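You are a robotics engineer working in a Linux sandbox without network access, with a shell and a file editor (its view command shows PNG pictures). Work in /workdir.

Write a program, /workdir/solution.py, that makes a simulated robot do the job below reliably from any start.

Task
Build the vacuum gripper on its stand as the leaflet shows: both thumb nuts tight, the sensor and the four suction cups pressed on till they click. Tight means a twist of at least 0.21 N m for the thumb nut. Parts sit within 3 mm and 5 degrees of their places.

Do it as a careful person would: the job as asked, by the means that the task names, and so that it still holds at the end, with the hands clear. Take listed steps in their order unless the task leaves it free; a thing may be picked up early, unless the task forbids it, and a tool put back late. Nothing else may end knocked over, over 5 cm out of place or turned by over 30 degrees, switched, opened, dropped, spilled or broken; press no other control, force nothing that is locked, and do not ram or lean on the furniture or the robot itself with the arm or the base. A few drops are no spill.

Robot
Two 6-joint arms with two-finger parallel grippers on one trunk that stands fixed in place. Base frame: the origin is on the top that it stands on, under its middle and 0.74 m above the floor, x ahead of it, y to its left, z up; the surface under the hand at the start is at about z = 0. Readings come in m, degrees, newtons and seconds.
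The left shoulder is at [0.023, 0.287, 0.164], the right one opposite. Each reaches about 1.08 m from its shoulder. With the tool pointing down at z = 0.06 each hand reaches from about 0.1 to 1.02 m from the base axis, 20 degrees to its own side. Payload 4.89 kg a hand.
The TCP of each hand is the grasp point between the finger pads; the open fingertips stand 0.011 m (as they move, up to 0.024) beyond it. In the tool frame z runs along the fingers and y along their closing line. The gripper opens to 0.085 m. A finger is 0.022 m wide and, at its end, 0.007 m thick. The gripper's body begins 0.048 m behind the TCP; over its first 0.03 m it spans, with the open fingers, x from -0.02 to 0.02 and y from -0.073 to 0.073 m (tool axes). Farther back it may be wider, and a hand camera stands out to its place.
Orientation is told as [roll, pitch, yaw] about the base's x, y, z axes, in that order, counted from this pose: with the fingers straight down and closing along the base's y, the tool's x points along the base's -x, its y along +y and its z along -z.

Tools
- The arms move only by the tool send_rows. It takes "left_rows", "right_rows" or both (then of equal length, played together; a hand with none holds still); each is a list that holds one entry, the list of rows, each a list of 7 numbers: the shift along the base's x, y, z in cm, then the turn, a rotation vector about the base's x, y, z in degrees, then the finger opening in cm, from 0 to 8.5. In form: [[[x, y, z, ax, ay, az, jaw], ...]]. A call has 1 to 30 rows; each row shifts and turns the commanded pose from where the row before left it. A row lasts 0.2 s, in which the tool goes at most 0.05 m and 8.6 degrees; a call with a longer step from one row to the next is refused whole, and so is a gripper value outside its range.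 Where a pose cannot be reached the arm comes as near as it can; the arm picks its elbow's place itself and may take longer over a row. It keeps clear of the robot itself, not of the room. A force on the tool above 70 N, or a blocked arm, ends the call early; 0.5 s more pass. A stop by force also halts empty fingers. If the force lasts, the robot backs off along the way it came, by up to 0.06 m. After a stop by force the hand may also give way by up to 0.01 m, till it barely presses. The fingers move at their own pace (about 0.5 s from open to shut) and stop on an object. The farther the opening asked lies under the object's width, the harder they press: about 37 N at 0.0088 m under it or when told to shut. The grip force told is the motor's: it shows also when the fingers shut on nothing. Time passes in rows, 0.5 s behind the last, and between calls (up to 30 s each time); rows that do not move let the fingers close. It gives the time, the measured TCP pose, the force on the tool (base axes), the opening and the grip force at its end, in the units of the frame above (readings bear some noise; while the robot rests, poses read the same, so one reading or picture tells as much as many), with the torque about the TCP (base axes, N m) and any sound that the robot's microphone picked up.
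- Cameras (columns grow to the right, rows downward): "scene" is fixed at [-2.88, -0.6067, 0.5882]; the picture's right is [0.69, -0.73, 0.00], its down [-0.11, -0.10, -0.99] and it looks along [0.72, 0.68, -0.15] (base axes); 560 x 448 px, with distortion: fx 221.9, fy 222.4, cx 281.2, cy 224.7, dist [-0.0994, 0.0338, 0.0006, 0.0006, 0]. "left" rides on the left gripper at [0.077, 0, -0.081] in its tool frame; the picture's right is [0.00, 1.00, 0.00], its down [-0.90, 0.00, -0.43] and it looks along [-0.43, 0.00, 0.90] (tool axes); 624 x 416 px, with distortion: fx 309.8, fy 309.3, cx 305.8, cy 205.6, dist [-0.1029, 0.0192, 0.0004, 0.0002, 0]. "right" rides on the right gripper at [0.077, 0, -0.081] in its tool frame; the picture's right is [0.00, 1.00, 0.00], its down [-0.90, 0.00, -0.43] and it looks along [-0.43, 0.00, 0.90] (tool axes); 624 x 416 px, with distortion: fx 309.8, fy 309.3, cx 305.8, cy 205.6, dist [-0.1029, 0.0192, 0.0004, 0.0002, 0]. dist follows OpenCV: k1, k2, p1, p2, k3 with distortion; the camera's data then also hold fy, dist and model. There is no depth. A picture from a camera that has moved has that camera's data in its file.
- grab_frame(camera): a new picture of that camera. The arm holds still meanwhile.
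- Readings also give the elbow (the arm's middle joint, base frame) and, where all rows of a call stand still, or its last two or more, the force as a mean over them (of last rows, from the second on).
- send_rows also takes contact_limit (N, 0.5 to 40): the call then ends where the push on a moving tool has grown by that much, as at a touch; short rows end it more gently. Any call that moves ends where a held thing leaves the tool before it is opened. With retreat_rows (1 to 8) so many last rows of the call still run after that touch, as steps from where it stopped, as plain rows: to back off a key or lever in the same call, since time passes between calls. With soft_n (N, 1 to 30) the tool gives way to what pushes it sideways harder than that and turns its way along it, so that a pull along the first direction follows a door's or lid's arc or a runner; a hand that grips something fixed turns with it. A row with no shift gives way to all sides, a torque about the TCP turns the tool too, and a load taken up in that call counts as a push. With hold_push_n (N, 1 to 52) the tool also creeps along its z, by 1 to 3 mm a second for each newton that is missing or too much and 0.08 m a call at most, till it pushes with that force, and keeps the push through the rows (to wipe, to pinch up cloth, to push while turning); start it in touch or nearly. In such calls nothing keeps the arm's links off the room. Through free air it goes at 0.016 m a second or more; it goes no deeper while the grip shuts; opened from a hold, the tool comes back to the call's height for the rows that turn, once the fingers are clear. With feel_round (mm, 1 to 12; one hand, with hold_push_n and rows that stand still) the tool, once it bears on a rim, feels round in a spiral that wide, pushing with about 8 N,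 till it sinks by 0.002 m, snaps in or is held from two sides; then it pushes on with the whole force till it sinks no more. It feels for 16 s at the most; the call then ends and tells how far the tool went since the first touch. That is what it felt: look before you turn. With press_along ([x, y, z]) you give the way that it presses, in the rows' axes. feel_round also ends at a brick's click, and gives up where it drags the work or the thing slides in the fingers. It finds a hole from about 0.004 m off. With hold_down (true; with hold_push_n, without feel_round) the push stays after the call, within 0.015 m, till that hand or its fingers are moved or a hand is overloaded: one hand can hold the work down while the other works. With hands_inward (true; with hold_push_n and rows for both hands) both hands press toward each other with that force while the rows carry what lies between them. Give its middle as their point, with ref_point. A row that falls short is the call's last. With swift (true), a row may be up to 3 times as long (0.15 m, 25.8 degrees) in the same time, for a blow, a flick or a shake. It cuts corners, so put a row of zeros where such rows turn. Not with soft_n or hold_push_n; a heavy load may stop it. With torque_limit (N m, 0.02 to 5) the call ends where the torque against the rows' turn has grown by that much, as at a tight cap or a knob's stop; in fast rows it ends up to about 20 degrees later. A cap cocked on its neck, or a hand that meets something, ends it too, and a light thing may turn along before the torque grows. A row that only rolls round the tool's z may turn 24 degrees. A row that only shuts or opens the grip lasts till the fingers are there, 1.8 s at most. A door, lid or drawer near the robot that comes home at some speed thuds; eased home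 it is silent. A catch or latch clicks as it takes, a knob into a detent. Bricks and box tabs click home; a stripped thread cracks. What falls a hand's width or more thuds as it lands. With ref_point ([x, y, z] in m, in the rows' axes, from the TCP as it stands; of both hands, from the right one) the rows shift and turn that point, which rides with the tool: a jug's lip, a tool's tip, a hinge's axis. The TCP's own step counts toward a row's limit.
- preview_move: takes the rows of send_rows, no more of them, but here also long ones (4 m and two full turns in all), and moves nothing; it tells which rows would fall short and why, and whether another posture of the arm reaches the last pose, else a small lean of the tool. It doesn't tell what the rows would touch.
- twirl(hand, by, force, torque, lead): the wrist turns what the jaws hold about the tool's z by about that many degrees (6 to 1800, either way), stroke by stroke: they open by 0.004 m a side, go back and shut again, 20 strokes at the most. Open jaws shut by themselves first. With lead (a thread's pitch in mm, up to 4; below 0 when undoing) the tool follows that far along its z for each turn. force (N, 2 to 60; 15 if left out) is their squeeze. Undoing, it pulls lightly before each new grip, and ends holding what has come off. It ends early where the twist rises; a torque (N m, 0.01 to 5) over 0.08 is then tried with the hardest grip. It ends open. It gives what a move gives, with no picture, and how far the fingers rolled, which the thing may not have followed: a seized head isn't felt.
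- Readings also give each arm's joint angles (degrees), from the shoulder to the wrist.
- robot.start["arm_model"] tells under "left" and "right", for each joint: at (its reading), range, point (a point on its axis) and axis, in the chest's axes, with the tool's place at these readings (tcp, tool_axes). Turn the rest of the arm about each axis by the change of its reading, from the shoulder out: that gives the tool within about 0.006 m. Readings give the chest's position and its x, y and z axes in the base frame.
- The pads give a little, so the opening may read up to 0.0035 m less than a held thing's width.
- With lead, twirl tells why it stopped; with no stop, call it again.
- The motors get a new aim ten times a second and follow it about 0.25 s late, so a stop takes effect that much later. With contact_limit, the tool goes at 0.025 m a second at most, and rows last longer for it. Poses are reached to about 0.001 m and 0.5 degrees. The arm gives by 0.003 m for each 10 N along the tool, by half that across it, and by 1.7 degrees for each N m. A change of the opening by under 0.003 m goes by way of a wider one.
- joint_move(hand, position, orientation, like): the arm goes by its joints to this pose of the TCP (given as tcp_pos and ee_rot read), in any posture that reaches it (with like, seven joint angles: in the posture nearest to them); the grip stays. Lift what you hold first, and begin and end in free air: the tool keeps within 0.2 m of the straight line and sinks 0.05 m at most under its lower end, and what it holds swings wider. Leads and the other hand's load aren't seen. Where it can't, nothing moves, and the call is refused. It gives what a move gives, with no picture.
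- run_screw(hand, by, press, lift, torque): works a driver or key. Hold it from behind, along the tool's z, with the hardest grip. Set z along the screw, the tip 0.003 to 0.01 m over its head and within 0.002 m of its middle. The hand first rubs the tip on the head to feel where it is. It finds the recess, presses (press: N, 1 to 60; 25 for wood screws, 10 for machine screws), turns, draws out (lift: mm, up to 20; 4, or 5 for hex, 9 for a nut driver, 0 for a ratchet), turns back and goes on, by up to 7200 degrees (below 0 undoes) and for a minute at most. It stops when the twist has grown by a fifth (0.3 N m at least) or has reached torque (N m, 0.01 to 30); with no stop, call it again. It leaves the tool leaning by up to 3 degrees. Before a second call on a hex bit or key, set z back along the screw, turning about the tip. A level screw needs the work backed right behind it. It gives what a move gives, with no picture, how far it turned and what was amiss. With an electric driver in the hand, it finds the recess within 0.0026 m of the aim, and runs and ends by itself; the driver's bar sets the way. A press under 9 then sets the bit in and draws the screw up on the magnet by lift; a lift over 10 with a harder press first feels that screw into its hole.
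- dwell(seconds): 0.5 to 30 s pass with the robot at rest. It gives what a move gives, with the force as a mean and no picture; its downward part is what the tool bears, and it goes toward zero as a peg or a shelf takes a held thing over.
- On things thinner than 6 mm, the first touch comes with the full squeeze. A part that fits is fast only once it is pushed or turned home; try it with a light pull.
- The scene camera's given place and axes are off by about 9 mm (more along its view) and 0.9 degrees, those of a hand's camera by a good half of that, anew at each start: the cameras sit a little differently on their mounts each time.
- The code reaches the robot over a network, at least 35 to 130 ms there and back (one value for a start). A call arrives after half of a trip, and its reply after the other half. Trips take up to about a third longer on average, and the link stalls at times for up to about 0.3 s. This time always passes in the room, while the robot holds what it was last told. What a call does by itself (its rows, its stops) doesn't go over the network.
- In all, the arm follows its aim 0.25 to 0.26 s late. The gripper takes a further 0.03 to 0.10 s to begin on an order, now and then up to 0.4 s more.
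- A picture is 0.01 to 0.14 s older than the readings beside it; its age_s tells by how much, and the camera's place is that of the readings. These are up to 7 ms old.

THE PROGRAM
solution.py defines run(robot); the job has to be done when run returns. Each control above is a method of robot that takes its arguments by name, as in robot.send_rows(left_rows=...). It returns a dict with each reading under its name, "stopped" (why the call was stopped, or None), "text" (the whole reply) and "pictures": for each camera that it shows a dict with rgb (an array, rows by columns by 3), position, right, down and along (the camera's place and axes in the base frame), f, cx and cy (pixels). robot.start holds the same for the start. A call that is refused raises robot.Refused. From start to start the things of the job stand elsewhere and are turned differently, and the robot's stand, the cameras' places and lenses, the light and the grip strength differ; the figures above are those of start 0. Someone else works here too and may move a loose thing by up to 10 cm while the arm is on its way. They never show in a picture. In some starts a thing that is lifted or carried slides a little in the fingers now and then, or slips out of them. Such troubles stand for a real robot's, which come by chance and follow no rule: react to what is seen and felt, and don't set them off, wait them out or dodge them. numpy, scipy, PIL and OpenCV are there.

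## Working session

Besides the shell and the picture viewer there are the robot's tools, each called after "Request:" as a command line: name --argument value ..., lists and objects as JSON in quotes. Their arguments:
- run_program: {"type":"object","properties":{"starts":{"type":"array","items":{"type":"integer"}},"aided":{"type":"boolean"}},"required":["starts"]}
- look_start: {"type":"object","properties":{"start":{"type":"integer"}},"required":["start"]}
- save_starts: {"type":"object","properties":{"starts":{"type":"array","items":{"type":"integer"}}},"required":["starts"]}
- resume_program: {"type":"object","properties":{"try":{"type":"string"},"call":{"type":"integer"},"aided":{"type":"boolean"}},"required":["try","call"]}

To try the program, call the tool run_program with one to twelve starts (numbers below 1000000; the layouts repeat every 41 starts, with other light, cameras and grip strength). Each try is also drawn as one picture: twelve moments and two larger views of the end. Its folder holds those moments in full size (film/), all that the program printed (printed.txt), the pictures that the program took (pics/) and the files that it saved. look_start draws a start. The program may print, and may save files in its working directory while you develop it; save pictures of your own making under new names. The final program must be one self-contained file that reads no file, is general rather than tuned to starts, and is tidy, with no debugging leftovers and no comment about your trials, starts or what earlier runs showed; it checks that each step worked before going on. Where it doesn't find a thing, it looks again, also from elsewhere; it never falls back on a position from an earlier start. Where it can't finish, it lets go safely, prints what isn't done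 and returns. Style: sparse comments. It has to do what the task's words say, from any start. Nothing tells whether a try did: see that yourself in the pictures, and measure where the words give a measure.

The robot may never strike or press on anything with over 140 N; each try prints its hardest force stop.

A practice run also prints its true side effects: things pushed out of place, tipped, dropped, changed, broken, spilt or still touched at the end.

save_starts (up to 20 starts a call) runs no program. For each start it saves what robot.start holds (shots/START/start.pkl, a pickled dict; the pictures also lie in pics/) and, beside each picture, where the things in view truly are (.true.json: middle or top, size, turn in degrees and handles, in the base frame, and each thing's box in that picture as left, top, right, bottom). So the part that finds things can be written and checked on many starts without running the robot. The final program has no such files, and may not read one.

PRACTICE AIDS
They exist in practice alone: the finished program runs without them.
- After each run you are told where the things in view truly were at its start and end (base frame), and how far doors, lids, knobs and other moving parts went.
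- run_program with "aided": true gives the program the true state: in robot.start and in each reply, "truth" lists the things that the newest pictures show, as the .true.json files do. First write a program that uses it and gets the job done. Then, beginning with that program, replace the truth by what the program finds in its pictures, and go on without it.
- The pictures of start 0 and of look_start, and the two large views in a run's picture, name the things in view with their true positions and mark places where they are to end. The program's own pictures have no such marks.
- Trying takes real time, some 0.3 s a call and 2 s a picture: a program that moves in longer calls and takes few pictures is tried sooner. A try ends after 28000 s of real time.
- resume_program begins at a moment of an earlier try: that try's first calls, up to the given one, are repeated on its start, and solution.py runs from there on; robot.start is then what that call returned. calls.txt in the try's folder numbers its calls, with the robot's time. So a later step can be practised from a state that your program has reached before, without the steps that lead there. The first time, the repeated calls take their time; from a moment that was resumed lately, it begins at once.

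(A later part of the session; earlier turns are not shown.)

View /workdir/pics/m.png

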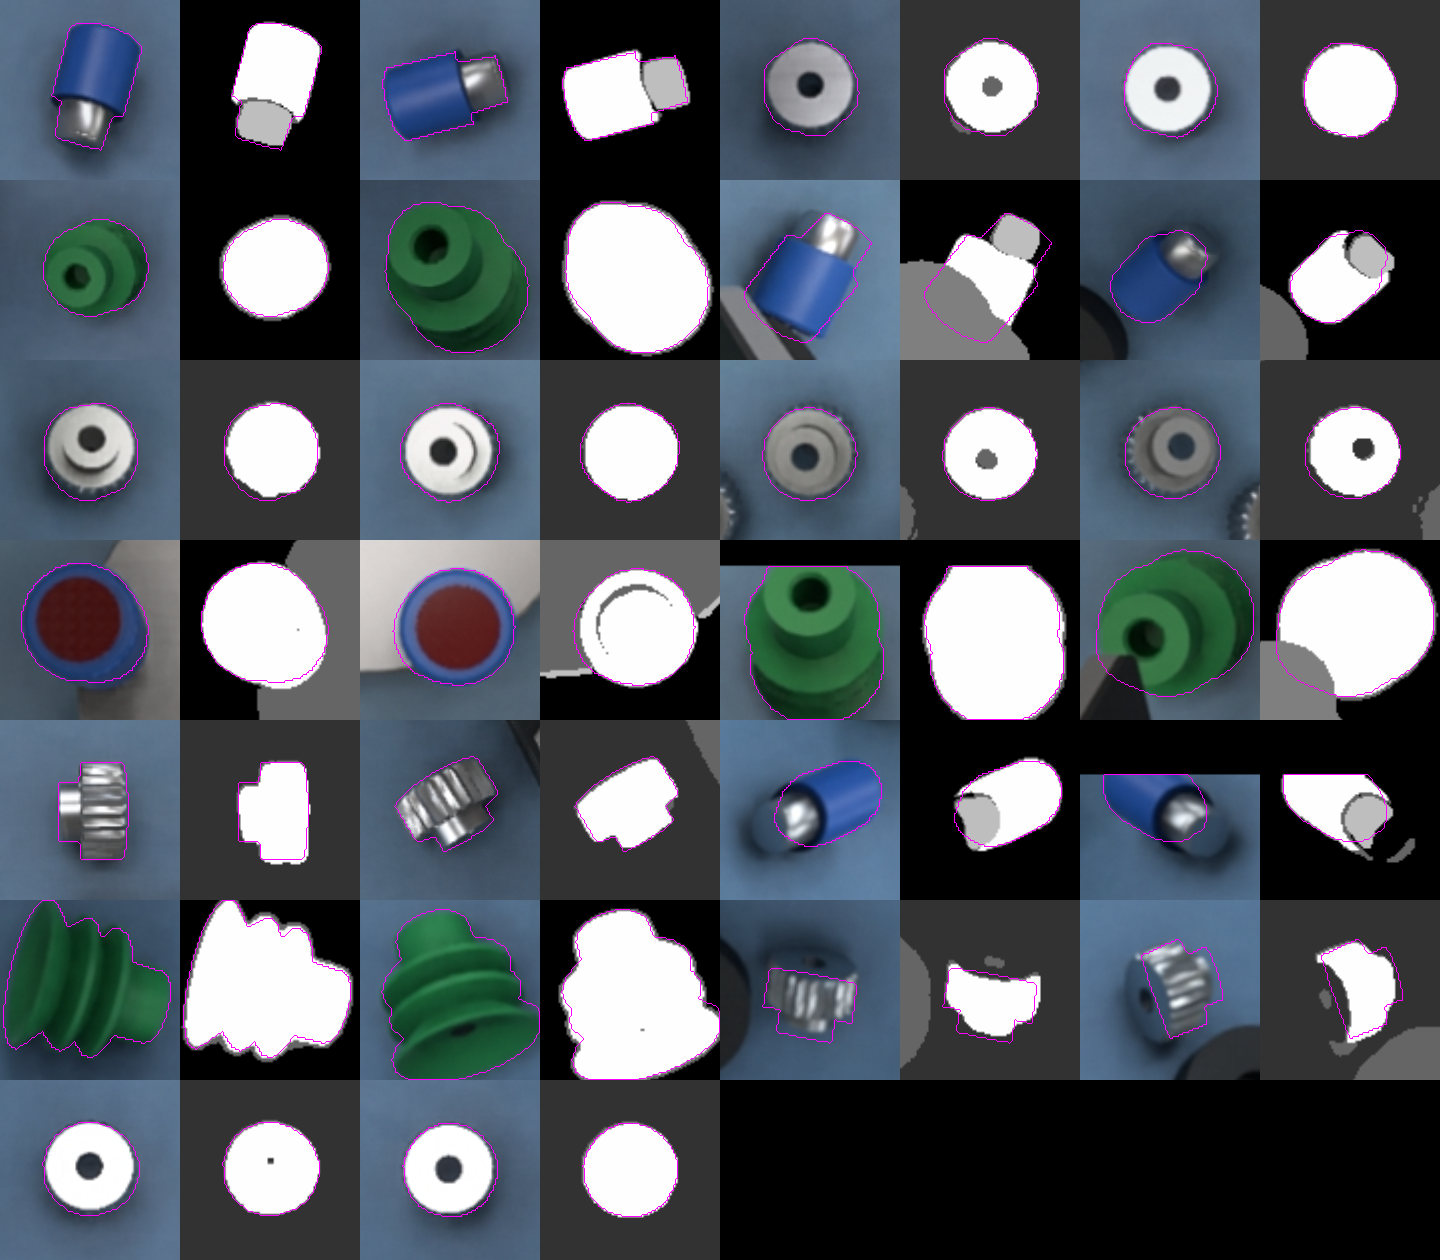

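```bash
cd /workdir && ls && ls src dev && wc -l src/*.py && cat src/a_geom.py
```

```text
__pycache__
dev
pics
runs
shots
solution.py
src
start0
dev:
am.py
ba1.py
base.py
cal0.pkl
col.py
dbg.py
edge.py
lay.py
lg.sh
lib.py
m1.py
m2.py
m3.py
m4.py
m5.py
m6.py
mk.sh
mock.py
mont.py
plan.py
res.py
t1.py
t2.py
t3.py
t4.py
t5.py
t6.py
t7.py
t8.py
vis.py
x.py
x_desc.py
x_drop.py
x_self.py

src:
a_geom.py
b_vision.py
c_robot.py
d_job.py
  277 src/a_geom.py
  387 src/b_vision.py
  237 src/c_robot.py
  494 src/d_job.py
 1395 total
"""Build the vacuum gripper: frame on the stand, two thumb nuts, the sensor and four suction cups."""
from collections import namedtuple
from contextlib import suppress
from functools import lru_cache
from itertools import compress, product

import cv2
import numpy as np
from scipy.ndimage import map_coordinates, maximum_filter
from scipy.optimize import least_squares
from scipy.sparse.csgraph import shortest_path
from scipy.spatial.transform import Rotation

HANDS = ("left", "right")
UP = np.array([0.0, 0.0, 1.0])

# Sizes in metres; grip_z is the TCP's height over the part's foot, opening the jaws' width round it.
Shape = namedtuple("Shape", "radius height width grip_z opening count")
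SHAPES = {
    "frame": Shape(0.139, 0.034, 0.034, 0.0275, 0.056, 1),
    "nut": Shape(0.015, 0.019, 0.0295, 0.029, 0.050, 2),
    "sensor": Shape(0.0125, 0.038, 0.025, 0.036, 0.046, 1),
    "cup": Shape(0.023, 0.042, 0.045, 0.035, 0.066, 4),
}
# The round parts as convex pieces, each a list of rings (height, radius).
PROFILES = {
    "nut": [[(0, 0.009), (0.007, 0.009)], [(0.007, 0.0148), (0.019, 0.0148)]],
    "sensor": [[(0, 0.008), (0.013, 0.009)], [(0.013, 0.0125), (0.036, 0.0125), (0.038, 0.009)]],
    "cup": [[(0, 0.012), (0.013, 0.012)], [(0.013, 0.012), (0.018, 0.0205), (0.023, 0.014)],
            [(0.023, 0.014), (0.028, 0.0205), (0.034, 0.015)], [(0.034, 0.015), (0.0415, 0.0228)]],
}
DISC_RADIUS, DISC_TOP, STUD_TOP, STUD_X = 0.063, 0.046, 0.070, 0.05
BAR_TOP, SOCKET_TOP, CUP_SEAT, BARB_TOP = 0.016, 0.028, 0.022, 0.034
BARBS = list(product((-0.105, 0.105), (-0.0525, 0.0525)))
FRAME_BARS = ((0.0, 0.09, 0.017), (-0.105, 0.015, 0.07), (0.105, 0.015, 0.07))


class Trouble(Exception):
    """A step did not work out; it may be tried again."""


# ---------------------------------------------------------------- geometry

def turn(yaw):
    c, s = np.cos(yaw), np.sin(yaw)
    return np.array([[c, -s, 0], [s, c, 0], [0, 0, 1]])


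def rotvec(vector):
    return Rotation.from_rotvec(vector).as_matrix()


class Pose:
    def __init__(self, p, R=np.eye(3)):
        self.p, self.R = np.array(p, float), R

    def __matmul__(self, other):
        return Pose(self(other.p), self.R @ other.R)

    def __call__(self, points):
        return np.asarray(points) @ self.R.T + self.p

    def inverse(self):
        return Pose(-self.R.T @ self.p, self.R.T)

    def shifted(self, shift):
        return Pose(self.p + shift, self.R)

    def raised(self, height):
        return self.shifted(height * UP)

    def backed(self, distance):
        """A tool's pose drawn back along its fingers."""
        return self.shifted(-distance * self.R[:, 2])

    def step_to(self, other):
        return np.r_[other.p - self.p, Rotation.from_matrix(other.R @ self.R.T).as_rotvec()]

    def stepped(self, step):
        return Pose(self.p + step[:3], rotvec(step[3:]) @ self.R)

    @property
    def yaw(self):
        return np.arctan2(-self.R[0, 1], self.R[1, 1])

    @property
    def tilt(self):
        return np.arccos(np.clip(self.R[2, 2], -1, 1))


def flat(x, y, yaw=0.0, z=0.0):
    return Pose([x, y, z], turn(yaw))


def tipped(angle):
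    return Pose([0, 0, 0], rotvec([0, angle, 0]))


def tool_rotation(yaw, lean=0.0):
    """Fingers down; a positive lean tips them toward the camera's side."""
    return turn(yaw) @ rotvec([0, lean, 0]) @ np.diag([-1.0, 1.0, -1.0])


def apart(a, b):
    return float(np.hypot(a[0] - b[0], a[1] - b[1]))


def block(pose, x, y, half_x, half_y, rounding, bottom, top):
    """An upright box with rounded corners, given in the axes of a flat pose."""
    cx, cy, z = pose([x, y, 0])
    return [cx, cy, pose.yaw, half_x, half_y, rounding, z + bottom, z + top]


def block_distance(points, blocks):
    b = np.array(blocks)
    dx, dy, z = points[..., 0, None] - b[:, 0], points[..., 1, None] - b[:, 1], points[..., 2, None]
    c, s = np.cos(b[:, 2]), np.sin(b[:, 2])
    u, v = abs(c * dx + s * dy) - b[:, 3], abs(c * dy - s * dx) - b[:, 4]
    side = np.hypot(np.maximum(u, 0), np.maximum(v, 0)) + np.minimum(np.maximum(u, v), 0) - b[:, 5]
    level = np.maximum(b[:, 6] - z, z - b[:, 7])
    outside = np.hypot(np.maximum(side, 0), np.maximum(level, 0))
    return (outside + np.minimum(np.maximum(side, level), 0)).min(-1)


def circle(x, y, z, radius, count):
    """Points and tangents."""
    angles = np.linspace(0, 2 * np.pi, count, endpoint=False)
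    out = np.c_[np.cos(angles), np.sin(angles), 0 * angles]
    return [x, y, z] + radius * out, np.cross(UP, out)


def block_points(b):
    """Points round a block's foot and top."""
    x, y, yaw, half_x, half_y, rounding, bottom, top = b
    out = circle(0, 0, 0, 1, 64)[0]
    ring = flat(x, y, yaw)(out / abs(out).max(1, keepdims=True) * [half_x, half_y, 0] + rounding * out)
    return np.vstack([ring + bottom * UP, ring + top * UP])


@lru_cache
def pieces_of(kind):
    """Convex point sets that make up a part, in its own axes."""
    if kind == "frame":
        return [block_points(b)[::8] for b in blocks_of(kind, flat(0, 0))[:len(FRAME_BARS)]]
    return [np.vstack([circle(0, 0, z, radius, 20)[0] for z, radius in rings]) for rings in PROFILES[kind]]


def middle_of(kind, pose):
    return pose(SHAPES[kind].height / 2 * UP)


def lowest(kind, pose):
    return pose(np.vstack(pieces_of(kind)))[:, 2].min()


def blocks_of(kind, pose):
    if pose.tilt > 0.01:
        return [block(flat(*pose(ball[:3])[:2]), 0, 0, 0, 0, ball[3], 0, pose(ball[:3])[2] + ball[3])
                for ball in balls_of(kind)]
    if kind == "frame":
        return ([block(pose, x, 0, hx, hy, 0, 0, BAR_TOP) for x, hx, hy in FRAME_BARS]
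                + [block(pose, x, y, 0, 0, 0.008, 0, BARB_TOP) for x, y in BARBS]
                + [block(pose, 0, 0, 0, 0, 0.015, 0, SOCKET_TOP)])
    if kind == "stand":
        return [block(pose, 0, 0, 0.08, 0.05, 0, 0, 0.014),
                block(pose, 0, 0, 0, 0, DISC_RADIUS, 0, DISC_TOP),
                block(pose, 0, 0, STUD_X, 0, 0.004, 0, STUD_TOP)]
    if kind == "leaflet":
        return [block(pose, 0.097 + 0.075 * f, 0, 0.097 - 0.075 * f, 0.215, 0.012, 0, 0.265 * f + 0.04)
                for f in np.arange(0, 1, 0.125)]
    if kind == "rest":
        return [block(pose, 0, 0, 0, 0, 0.029, 0, 0.013)]
    return [block(pose, 0, 0, 0, 0, SHAPES[kind].radius, 0, SHAPES[kind].height)]


def balls_of(kind):
    """Spheres (x, y, z, radius) that cover a part, in its own axes."""
    if kind != "frame":
        shape = SHAPES[kind]
        return np.array([[0, 0, shape.height / 2, max(shape.radius, shape.height / 2) + 0.002]])
    bar = [[x, 0, 0.014, 0.02] for x in np.linspace(-0.075, 0.075, 7)]
    ends = [[x, y, 0.014, 0.021] for x in (-0.105, 0.105) for y in np.linspace(-0.056, 0.056, 5)]
    return np.array(bar + ends)


def fingertip(opening):
    """How far the fingertips stand beyond the TCP."""
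    return np.sqrt(0.057 ** 2 - (opening / 2 - 0.005) ** 2) - 0.032


def gripper_balls(opening):
    """Spheres that cover the gripper and its camera, in the tool's axes."""
    tip, half = fingertip(opening), opening / 2
    balls = [[0.082, 0, -0.098, 0.021], [0.052, 0, -0.114, 0.012], [-0.042, 0, -0.1, 0.024]]
    balls += [[0, 0, z, 0.04] for z in (-0.125, -0.165)]
    for s in (-1, 1):
        balls += [[x, s * (half + 0.006), tip - z, 0.007] for x in (-0.005, 0.005) for z in (0.007, 0.018, 0.03)]
        balls += [[0, s * (half + 0.008), tip - 0.043, 0.013], [0, s * (half + 0.018), tip - 0.06, 0.016],
                  [0, s * (0.04 + 0.4 * half), tip - 0.078, 0.016], [0, s * (0.046 + 0.2 * half), tip - 0.096, 0.017],
                  [0, s * 0.02, -0.073, 0.026]]
    return np.array(balls)


MAST = np.array([[0, 0, 0.018, 0.054], [0, 0, 0.06, 0.04]]
                + [[x, y, 0.098, 0.015] for x in np.linspace(-0.1, 0.062, 10) for y in (-0.014, 0.014)]
                + [[-0.11 * (z - 0.1), 0, z, 0.022] for z in np.arange(0.13, 0.8, 0.03)])


class Arm:
    """Kinematics of one arm in its elbow-up posture; the left arm mirrors the right one."""
    UPPER, FORE, OFFSET, WRIST, HAND = 0.425, 0.392, 0.134, 0.1, 0.242
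    RADII = np.array([0.075, 0.062, 0.062, 0.062, 0.062] + [0.048] * 5 + [0.06] * 4
                     + [0.042] * 6 + [0.04] * 7)
    INNER, OUTER = slice(0, 10), slice(22, None)

    def __init__(self, hand, start):
        model = start["arm_model"][hand]
        self.base = np.array(model["point"][0]) + start["chest position"]
        self.limits = np.radians(np.delete(model["range"], 2, 0) + np.array([4, -4]))
        self.mirror = np.array([1, -1 if hand == "left" else 1, 1])

    def solve(self, pose):
        """The joint angles for a pose of the tool, or None."""
        x, z = pose.R[:, 0] * self.mirror, pose.R[:, 2] * self.mirror
        centre = (pose.p - self.base) * self.mirror - self.HAND * z
        reach = np.hypot(*centre[:2])
        if reach < self.OFFSET + 0.03:
            return None
        q1 = np.arctan2(centre[1], centre[0]) - np.arcsin(self.OFFSET / reach)
        out, side = turn(q1).T[:2]
        slope = np.arctan2(-z[2], z @ out)
        link = np.sin(slope) * out + np.cos(slope) * UP
        wrist = centre - self.WRIST * link
        a, b = wrist @ out, wrist[2]
        bend = (a * a + b * b - self.UPPER ** 2 - self.FORE ** 2) / (2 * self.UPPER * self.FORE)
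        if abs(bend) > 0.95 and bend > 0 or bend < -1:
            return None
        q3 = np.arccos(bend)
        q2 = np.arctan2(a, b) - np.arctan2(self.FORE * np.sin(q3), self.UPPER + self.FORE * bend)
        q = np.array([q1, q2, q3, q2 + q3 - slope + np.pi / 2, np.arccos(z @ side),
                      np.arctan2(x @ np.cross(link, z), -x @ link)])
        return q if np.all((q > self.limits[:, 0]) & (q < self.limits[:, 1])) else None

    def links(self, joints):
        """For rows of joint angles: the centres of the arm's spheres, the TCP and the tool's axes."""
        q1, q2, q3, q4, q5, q6 = np.atleast_2d(joints).T[..., None]
        out, side = np.hstack([np.cos(q1), np.sin(q1), 0 * q1]), np.hstack([-np.sin(q1), np.cos(q1), 0 * q1])

        def along(angle):
            return np.sin(angle) * out + np.cos(angle) * UP

        elbow = self.UPPER * along(q2)
        wrist = elbow + self.FORE * along(q2 + q3)
        link = along(q2 + q3 - q4 + np.pi / 2)
        z = np.sin(q5) * along(q2 + q3 - q4 + np.pi) + np.cos(q5) * side
        x = np.sin(q6) * np.cross(link, z) - np.cos(q6) * link
        centre = wrist + self.OFFSET * side + self.WRIST * link
        balls = [0 * out - h * UP for h in (0.14, 0.07, 0)] + [0.075 * side, 0.145 * side]
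        balls += [0.138 * side + f * elbow for f in np.linspace(0.18, 0.85, 5)]
        balls += [elbow + s * side for s in (0.145, 0.09, 0.04, 0)]
        balls += [elbow + f * (wrist - elbow) + 0.007 * side for f in np.linspace(0.18, 1, 6)]
        balls += [wrist + s * side for s in (-0.02, 0.07)] + [centre - s * link for s in (0.115, 0.06)]
        balls += [centre + s * z for s in (-0.035, 0, 0.04)]
        x, z = x * self.mirror, z * self.mirror
        return (np.stack(balls, 1) * self.mirror + self.base,
                centre * self.mirror + self.base + self.HAND * z, np.stack([x, np.cross(z, x), z], -1))

    def pose(self, joints):
        _, tcp, axes = self.links(joints)
        return Pose(tcp[0], axes[0])

    def balls(self, joints, tool_balls):
        centres, tcp, axes = self.links(joints)
        tool = tool_balls[:, :3] @ axes.transpose(0, 2, 1) + tcp[:, None]
        return np.concatenate([centres, tool], 1), np.r_[self.RADII, tool_balls[:, 3]]
```

```bash
cd /workdir && cat src/b_vision.py
```

```text
# ---------------------------------------------------------------- vision

CELL, BEHIND = 0.004, -1e3
GRID = np.stack(np.meshgrid(np.arange(-0.12, 0.78, CELL), np.arange(-0.95, 0.95, CELL), indexing="ij"), -1)
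Seen = namedtuple("Seen", "kind pose score")


def camera_of(picture):
    u, _, vt = np.linalg.svd(np.array([picture["right"], picture["down"], picture["along"]]).T)
    return Pose(picture["position"], u @ vt)


class View:
    """A hand camera's picture. The mount (shift and turn of the camera) is shared by all its views."""

    def __init__(self, picture, mount, robot_balls):
        self.rgb = picture["rgb"].astype(np.float32)
        self.given, self.mount = camera_of(picture), mount
        self.focal = np.array([picture["f"], picture["fy"]])
        self.middle, self.dist = np.array([picture["cx"], picture["cy"]]), picture["dist"]
        self.clear = self.free_of(*robot_balls)
        self.colours = self.classify()

    def camera(self, mount=None):
        mount = self.mount if mount is None else mount
        return self.given @ Pose(mount[:3], rotvec(mount[3:]))

    def project(self, points, mount=None):
        local = self.camera(mount).inverse()(points)
        x, y = np.moveaxis(local[..., :2] / np.maximum(local[..., 2:], 1e-3), -1, 0)
        k1, k2, p1, p2 = self.dist[:4]
        r2 = x * x + y * y
        gain = 1 + k1 * np.minimum(r2, 2.5) + k2 * np.minimum(r2, 2.5) ** 2
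        bent = np.stack([x * gain + 2 * p1 * x * y + p2 * (r2 + 2 * x * x),
                         y * gain + p1 * (r2 + 2 * y * y) + 2 * p2 * x * y], -1)
        return np.where(local[..., 2:] > 1e-3, bent * self.focal + self.middle, BEHIND)

    def onto(self, column, row, z):
        """The point at height z that a pixel shows."""
        camera = self.camera()
        pixel = (np.array([[[column, row]]], float) - self.middle) / self.focal
        ray = camera.R @ np.r_[cv2.undistortPoints(pixel, np.eye(3), np.array(self.dist, float)).ravel(), 1]
        return camera.p + ray * (z - camera.p[2]) / min(ray[2], -1e-3)

    def cover(self, pieces):
        """The pixels that convex point sets cover."""
        mask = np.zeros(self.rgb.shape[:2], np.uint8)
        pixels = np.clip(16 * self.project(np.vstack(pieces)), -5e4, 5e4)
        for piece in np.split(pixels, np.cumsum([len(points) for points in pieces[:-1]])):
            piece = piece[(piece != 16 * BEHIND).any(1)]
            if len(piece) > 2:
                cv2.fillConvexPoly(mask, cv2.convexHull(piece.astype(np.int32)), 1, shift=4)
        return mask

    def free_of(self, centres, radii):
        """The pixels that the robot's spheres do not cover."""
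        camera = self.camera()
        rims = []
        for centre, radius in zip(centres, radii):
            ray = centre - camera.p
            if ray @ camera.R[:, 2] > 1.3 * radius:
                axes = np.linalg.svd(ray[None])[2][[1, 2, 0]]
                rim = centre + circle(0, 0, 0, 1.1 * radius + 0.003, 16)[0] @ axes
                if (camera.inverse()(rim)[:, 2] > 0.005).all():
                    rims.append(rim)
        return 1 - self.cover(rims).astype(np.float32)

    def classify(self):
        """Colour masks, with the table's own colour as the white balance."""
        smooth = cv2.GaussianBlur(self.rgb, (0, 0), 0.8) + 2
        r, g, b = np.moveaxis(smooth, -1, 0)
        bluish = (b > 1.25 * r) & (b > g) & (g > r) & (b > 50)
        table = np.median(smooth[bluish], 0) if bluish.mean() > 0.02 else np.array([90, 115, 138])
        r, g, b = np.moveaxis(np.log(smooth / table), -1, 0)
        red, blue = r - g, b - g
        warm, violet = 0.75 * red - 0.66 * blue, 0.66 * red + 0.75 * blue
        grey = (warm > 0.11) & (warm < 0.55) & (abs(violet) < 0.13)
        masks = {
            "table": (abs(warm) < 0.11) & (abs(violet) < 0.08) & (abs(g) < 0.9),
            "grey": grey, "paper": grey & (g > 0.15),
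            "green": (violet < -0.35) & (red < 0.1),
            "orange": (red > 0.42) & (blue < -0.55) & (red < 1.1),
            "red": (red > 0.85) & (blue > -0.5),
            "blue": blue > 0.16,
        }
        masks = {name: mask * self.clear for name, mask in masks.items()}
        return dict(masks, clear=self.clear)

    def sample(self, names, points):
        pixels = self.project(points).astype(np.float32)
        pixels = pixels.reshape(-1, pixels.shape[-2], 2)
        return [cv2.remap(self.colours[name], pixels, None, cv2.INTER_LINEAR).reshape(points.shape[:-1])
                for name in names]

    def from_above(self, names, z):
        """The masks as maps of the table's grid, for things at height z."""
        return self.sample(names, np.dstack([GRID, np.full(GRID.shape[:2], z)]))

    def evidence(self, kind, known, alike):
        """Positive where a pixel shows such a part, negative where it shows the ground.

        Within the known blocks metal counts for nothing, within those that look alike no colour does."""
        c = self.colours
        metal = cv2.morphologyEx(c["grey"], cv2.MORPH_CLOSE, np.ones((3, 3)))
        metal = cv2.morphologyEx(metal, cv2.MORPH_OPEN, np.ones((4, 4))) * (1 - self.cover([block_points(b) for b in known]))
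        own = {"cup": c["green"], "sensor": np.maximum(c["blue"], np.maximum(c["red"], 0.5 * metal)), "nut": metal, "frame": c["orange"]}[kind]
        ground = np.maximum(c["table"], c["orange"]) * (0.4 if kind == "nut" else 0.8) + 0.2
        return np.where(own > 0, own * (1 - self.cover([block_points(b) for b in alike])), -ground) * self.clear

    def contrast(self, pixels, normals):
        """The colour step across the given lines; 0 where the picture does not show them."""
        def colour(at):
            return np.stack([map_coordinates(self.rgb[..., c], [at[..., 1], at[..., 0]], order=1, mode="nearest")
                             for c in range(3)], -1)

        along = normals[..., ::-1] * [1, -1]
        step = sum(colour(pixels + k * along + 0.75 * normals) - colour(pixels + k * along - 0.75 * normals)
                   for k in (-0.7, 0.7))
        return np.linalg.norm(step, axis=-1) / 2

    def shows(self, pixels):
        return map_coordinates(self.clear, [pixels[..., 1], pixels[..., 0]], order=0) > 0.5

    def edge_lines(self, kind, pose):
        """The model's edge points, their pixels and the edges' normals in the picture."""
        points, tangents = outline(kind, pose.inverse()(self.camera().p))
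        pixels = self.project(pose(points))
        along = self.project(pose(points + 1e-4 * tangents)) - pixels + 1e-9
        return points, pixels, along[:, ::-1] * [1, -1] / np.linalg.norm(along, axis=1)[:, None]

    def match(self, kind, pose, reach):
        """Pairs the model's edge points with the strongest edges within reach (pixels)."""
        points, pixels, normals = self.edge_lines(kind, pose)
        offsets = np.arange(-reach, reach + 0.01, 0.25)
        profile = self.contrast(pixels[:, None] + offsets[:, None] * normals[:, None], normals[:, None])
        peak = profile[:, 1:-1].argmax(1) + 1
        a, b, c = (profile[np.arange(len(peak)), peak + k] for k in (-1, 0, 1))
        offset = offsets[peak] + 0.125 * (a - c) / np.minimum(a - 2 * b + c, -1e-6)
        shown = self.shows(pixels)
        good = shown & (b > 6) & (b >= a) & (b >= c)
        support = np.sum(good & (abs(offset) < 0.8)) / max(shown.sum(), 0.6 * len(points))
        return (points[good], (pixels + offset[:, None] * normals)[good], normals[good]), support


def prism(corners, top, eye, spacing):
    """The silhouette of a slab whose corners run anticlockwise."""
    lines = []
    for a, b in zip(np.array(corners), np.roll(corners, -1, 0)):
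        length = np.linalg.norm(b - a)
        along = np.r_[b - a, 0] / length
        facing = np.cross(along, UP)[:2] @ (eye[:2] - a) > 0
        steps = np.arange(0.004, length - 0.003, spacing)[:, None]
        lines.append((np.r_[a, 0 if facing else top] + steps * along, np.tile(along, (len(steps), 1))))
    return lines


def outline(kind, eye):
    """Points and tangents of the edges that a thing shows to an eye, in the thing's own axes."""
    if kind == "nut":
        lines = [circle(0, 0, 0.019, 0.0135, 48), circle(0, 0, 0.019, 0.0042, 24)]
    elif kind == "sensor":
        lines = [circle(0, 0, 0.0372, 0.009, 40), circle(0, 0, 0.036, 0.0125, 32)]
    elif kind == "cup":
        lines = [circle(0, 0, 0.0415, 0.0228, 60), circle(0, 0, 0.035, 0.004, 24)]
    elif kind == "frame":
        half = [(-0.09, -0.017), (0.09, -0.017), (0.09, -0.07), (0.12, -0.07), (0.12, 0.07), (0.09, 0.07)]
        lines = prism(half + [(-x, -y) for x, y in half], BAR_TOP, eye, 0.005)
        lines += [circle(x, 0, BAR_TOP, 0.0046, 16) for x in (-STUD_X, STUD_X)]
        lines += [circle(x, y, BAR_TOP, 0.0024, 10) for x in (-0.105, 0.105) for y in (-0.009, 0.009)]
    else:
        points, tangents = circle(0, 0, DISC_TOP, DISC_RADIUS, 120)
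        away = points[:, :2] @ eye[:2] < DISC_RADIUS ** 2
        lines = [(points[away], tangents[away])]
        for points, tangents in prism([(-0.08, -0.05), (0.08, -0.05), (0.08, 0.05), (-0.08, 0.05)], 0.006, eye, 0.004):
            crossing = points + (eye - points) * ((DISC_TOP - points[:, 2:]) / (eye[2] - points[:, 2:]))
            free = np.hypot(*crossing.T[:2]) > DISC_RADIUS + 0.006
            lines.append((points[free], tangents[free]))
    return np.vstack([line[0] for line in lines]), np.vstack([line[1] for line in lines])


def misfit(view, matches, pose, mount=None):
    points, pixels, normals = matches
    return ((view.project(pose(points), mount) - pixels) * normals).sum(1)


def robust_fit(residual, size, softness):
    return least_squares(residual, np.zeros(size), loss="cauchy", f_scale=softness, x_scale=1e-3, max_nfev=25).x


FLAT, ROUND, IN_HAND = (0.02, 0.02, 0, 0, 0, 0.2), (0.02, 0.02, 0, 0, 0, 0), (0.01, 0.001, 0.01, 0, 0.1, 0)


def refine(views, kind, pose, freedom, reaches=(3, 1.5, 1.5)):
    """Fits a thing's edges to the pictures. The freedom is how far each of its six coordinates may give."""
    free = np.flatnonzero(freedom)
    start, spread = pose, np.array(freedom)[free]

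    def moved(x):
        step = np.zeros(6)
        step[free] = x
        return pose.stepped(step)

    for reach in reaches:
        matches = [view.match(kind, pose, reach)[0] for view in views]
        drift = start.step_to(pose)[free]
        pose = moved(robust_fit(
            lambda x: np.concatenate([misfit(v, m, moved(x)) for v, m in zip(views, matches)]
                                     + [0.3 * (drift + x) / spread]), len(free), reach / 5))
    return pose, float(np.mean([view.match(kind, pose, 1.5)[1] for view in views]))


def locate(view, kind, guess, spread, turns=(0.0,)):
    """Searches round a guess for a thing that lies flat, then fits it."""
    step = 1.2 * np.linalg.norm(guess.p - view.camera().p) / view.focal[0]
    axis = np.arange(-spread, spread + step, step)
    shifts = np.array([(x, y, 0) for x, y in product(axis, axis)])
    best = (-1.0, guess)
    for angle in turns:
        pose = Pose(guess.p, turn(angle) @ guess.R)
        points, _, normals = view.edge_lines(kind, pose)
        few = slice(None, None, 1 + len(points) // 90)
        pixels = view.project(pose(points[few]) + shifts[:, None])
        scores = (np.sqrt(np.minimum(view.contrast(pixels, normals[few]), 40)) * view.shows(pixels)).mean(1)
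        if scores.max() > best[0]:
            best = (scores.max(), pose.shifted(shifts[scores.argmax()]))
    return refine([view], kind, best[1], FLAT if kind in ("frame", "stand") else ROUND)


def calibrate(views, poses, kind):
    """Finds the camera's mount and the thing's pose from views of it, each with its own fitted pose."""
    mount = views[0].mount
    pose = poses[0]
    spread = np.array([0.005] * 3 + [0.01] * 3)

    def moved(x):
        return pose.stepped(np.r_[x[6:8], 0, 0, 0, x[8]])

    for reach in (4, 3, 1.5, 1.5):
        matches = [view.match(kind, own, reach)[0] for view, own in zip(views, poses)]
        x = robust_fit(
            lambda x: np.concatenate([misfit(v, m, moved(x), mount + x[:6]) for v, m in zip(views, matches)]
                                     + [0.3 * (mount + x[:6]) / spread]), 9, 5.0 if reach > 3 else reach / 5)
        mount += x[:6]
        pose = moved(x)
        poses = [pose] * len(views)
    return pose, float(np.median([view.match(kind, pose, 1.5)[1] for view in views]))


def silhouette_score(views, evidence, kind, pose):
    """How much of a part's silhouette the pictures bear out, from -1 to 1."""
    pieces = [pose(points) for points in pieces_of(kind)]
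    return np.mean([cv2.mean(image, view.cover(pieces))[0] for view, image in zip(views, evidence)])


def fit_silhouette(views, evidence, kind, pose, steps, rounds):
    """A pattern search, in ever smaller steps, for the pose whose silhouette holds the most evidence."""
    middle = Pose(SHAPES[kind].height / 2 * UP)
    pose = pose @ middle

    def worth(candidate):
        candidate = candidate @ middle.inverse()
        pieces = [candidate(points) for points in pieces_of(kind)]
        masks = [view.cover(pieces) for view in views]
        return sum(cv2.mean(image, mask)[0] * cv2.countNonZero(mask) for image, mask in zip(evidence, masks))

    moves = [sign * move for move in np.diag(steps) if move.any() for sign in (1, -1)]
    best = worth(pose)
    for scale in 0.5 ** np.arange(rounds):
        for _ in range(6):
            before = best
            for move in moves:
                value = worth(pose.stepped(scale * move))
                if value > best:
                    best, pose = value, pose.stepped(scale * move)
            if best == before:
                break
    return pose @ middle.inverse(), best


def find_tumbled(views, evidence, kind, near):
    """A small part's pose, whatever way up and however high it lies."""
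    shape = SHAPES[kind]
    points = np.mgrid[-0.06:0.06:0.004, -0.06:0.06:0.004, 0.01:0.1:0.004].reshape(3, -1).T + [*near[:2], 0]
    votes = -3 * np.linalg.norm(points - near, axis=1)
    for view, image in zip(views, evidence):
        size = int(1.6 * shape.radius * view.focal[0] / np.linalg.norm(near - view.camera().p)) | 1
        votes += map_coordinates(cv2.blur(np.maximum(image, 0), (size, size)), view.project(points).T[::-1], order=1)
    starts = [tipped(0), tipped(np.pi)] + [flat(0, 0, yaw) @ tipped(1.4) for yaw in np.arange(0, 6.2, np.pi / 3)]
    starts = [Pose(points[votes.argmax()] - shape.height / 2 * start.R[:, 2], start.R) for start in starts]
    steps = np.array([0.004] * 3 + [0.3] * 3)
    fits = sorted((fit_silhouette(views, evidence, kind, start, steps, 2) for start in starts), key=lambda fit: -fit[1])
    return max((fit_silhouette(views, evidence, kind, fit[0], steps / 3, 3) for fit in fits[:3]), key=lambda fit: fit[1])[0]


def kernel(inside, extent, yaw=0.0):
    """An averaging kernel over the region inside(x, y), turned by yaw."""
    n = int(extent / CELL) + 1
    a, b = CELL * np.mgrid[-n:n + 1, -n:n + 1]
    mask = inside(np.cos(yaw) * a + np.sin(yaw) * b, np.cos(yaw) * b - np.sin(yaw) * a).astype(np.float32)
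    return mask / mask.sum()


def mean_over(image, weights):
    return cv2.filter2D(image, -1, weights, borderType=cv2.BORDER_CONSTANT)


def find_small(view):
    """Cups, nuts, the sensor and its rest: patches of their colour and size with bare table round them."""
    found = []
    eye = view.camera().p
    for kind, colour, z, radius in (("cup", "green", 0.028, 0.023), ("sensor", "blue", 0.027, 0.0125),
                                    ("nut", "grey", 0.014, 0.015), ("rest", "grey", 0.008, 0.026)):
        mask = cv2.morphologyEx(view.colours[colour].astype(np.uint8), cv2.MORPH_CLOSE, np.ones((3, 3), np.uint8))
        for contour in cv2.findContours(mask, cv2.RETR_EXTERNAL, cv2.CHAIN_APPROX_SIMPLE)[0]:
            cv2.fillPoly(mask, [cv2.convexHull(contour) if kind == "sensor" else contour], 1)
        depth = cv2.GaussianBlur(cv2.distanceTransform(mask, cv2.DIST_L2, cv2.DIST_MASK_PRECISE), (0, 0), 0.7)
        for row, column in np.argwhere((depth > 3) & (depth == maximum_filter(depth, 11))):
            point = view.onto(column, row, z)
            steep = apart(point, eye) / eye[2]
            size = (depth[row, column] + 0.3) * view.camera().inverse()(point)[2] / view.focal[0] / radius
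            if steep > 1.3 or not 0.7 < size < 1.35:
                continue
            inner, near, far = (circle(*point, r, 48)[0] for r in (0.7 * radius, radius + 0.004, radius + 0.02))
            if kind != "sensor" and view.sample([colour], inner)[0].mean() < 0.7:
                continue
            table, clear, same = (m.mean() for m in view.sample(["table", "clear", colour], far))
            bare = table / max(clear, 0.6)
            inside = (abs(view.project(far) / view.middle - 1) < 1).all()
            if inside and bare > 0.45 and same < 0.2 and view.sample(["clear"], near)[0].mean() > 0.8:
                found.append(Seen(kind, flat(*point[:2]), bare - 0.4 * steep))
    return found


def blend(views, names, z):
    """Maps of how often a cell shows each colour, among the views that see it."""
    *sums, count = sum(np.array(view.from_above(list(names) + ["clear"], z)) for view in views)
    return [total / np.maximum(count, 1) for total in sums]


def best_template(kind, layers, extent, yaws, valid=True):
    """The flat pose at which the weighted means of the maps over their regions sum highest."""
    best = Seen(kind, None, 0.0)
    for yaw in yaws:
        score = valid * sum(weight * mean_over(image, kernel(inside, extent, yaw)) for image, inside, weight in layers)
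        cell = np.unravel_index(score.argmax(), score.shape)
        if score[cell] > best.score:
            best = Seen(kind, flat(*GRID[cell], yaw), float(score[cell]))
    return best


def find_frame(views):
    def bars(x, y, margin=0.0):
        return np.any([(abs(x - c) < hx + margin) & (abs(y) < hy + margin) for c, hx, hy in FRAME_BARS], 0)

    orange, = blend(views, ["orange"], 0.012)
    layers = [(orange, bars, 1.0), (orange, lambda x, y: bars(x, y, 0.025) & ~bars(x, y, 0.008), -1.0)]
    return best_template("frame", layers, 0.175, np.radians(np.arange(0, 180, 4)))


def find_stand(views):
    grey, table = blend(views, ["grey", "table"], DISC_TOP)
    layers = [(grey, lambda x, y: np.hypot(x, y) < DISC_RADIUS, 0.6),
              (table, lambda x, y: abs(np.hypot(x, y) - 0.085) < 0.015, 0.4)]
    return best_template("stand", layers, 0.1, [0.0])


def find_leaflet(views):
    """The middle of the leaflet's foot, with x pointing to its back."""
    paper, table = blend(views, ["paper", "table"], 0.0)
    layers = [(paper, lambda x, y: (x > 0) & (x < 0.03) & (abs(y) < 0.21), 0.5),
              (table, lambda x, y: (x < 0) & (x > -0.03) & (abs(y) < 0.21), 0.3),
              (table, lambda x, y: (abs(x - 0.015) < 0.02) & (abs(abs(y) - 0.235) < 0.02), 0.2)]
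    return best_template("leaflet", layers, 0.26, np.radians(np.arange(-40, 41, 2.5)), GRID[..., 0] < 0.68)


def find_bins(views):
    red = sum(view.from_above(["red"], 0.07)[0] * view.from_above(["red"], 0.01)[0] for view in views) > 0.5
    red = cv2.morphologyEx(red.astype(np.uint8), cv2.MORPH_CLOSE, np.ones((15, 15), np.uint8))
    bins = []
    for contour in cv2.findContours(red, cv2.RETR_EXTERNAL, cv2.CHAIN_APPROX_SIMPLE)[0]:
        if cv2.contourArea(contour) * CELL ** 2 > 0.001:
            cells = GRID[contour[:, 0, 1], contour[:, 0, 0]].astype(np.float32)
            middle, size, angle = cv2.minAreaRect(cells)
            bins.append(block(flat(*middle, np.radians(angle)), 0, 0, size[0] / 2, size[1] / 2, 0.015, 0, 0.085))
    return bins
```

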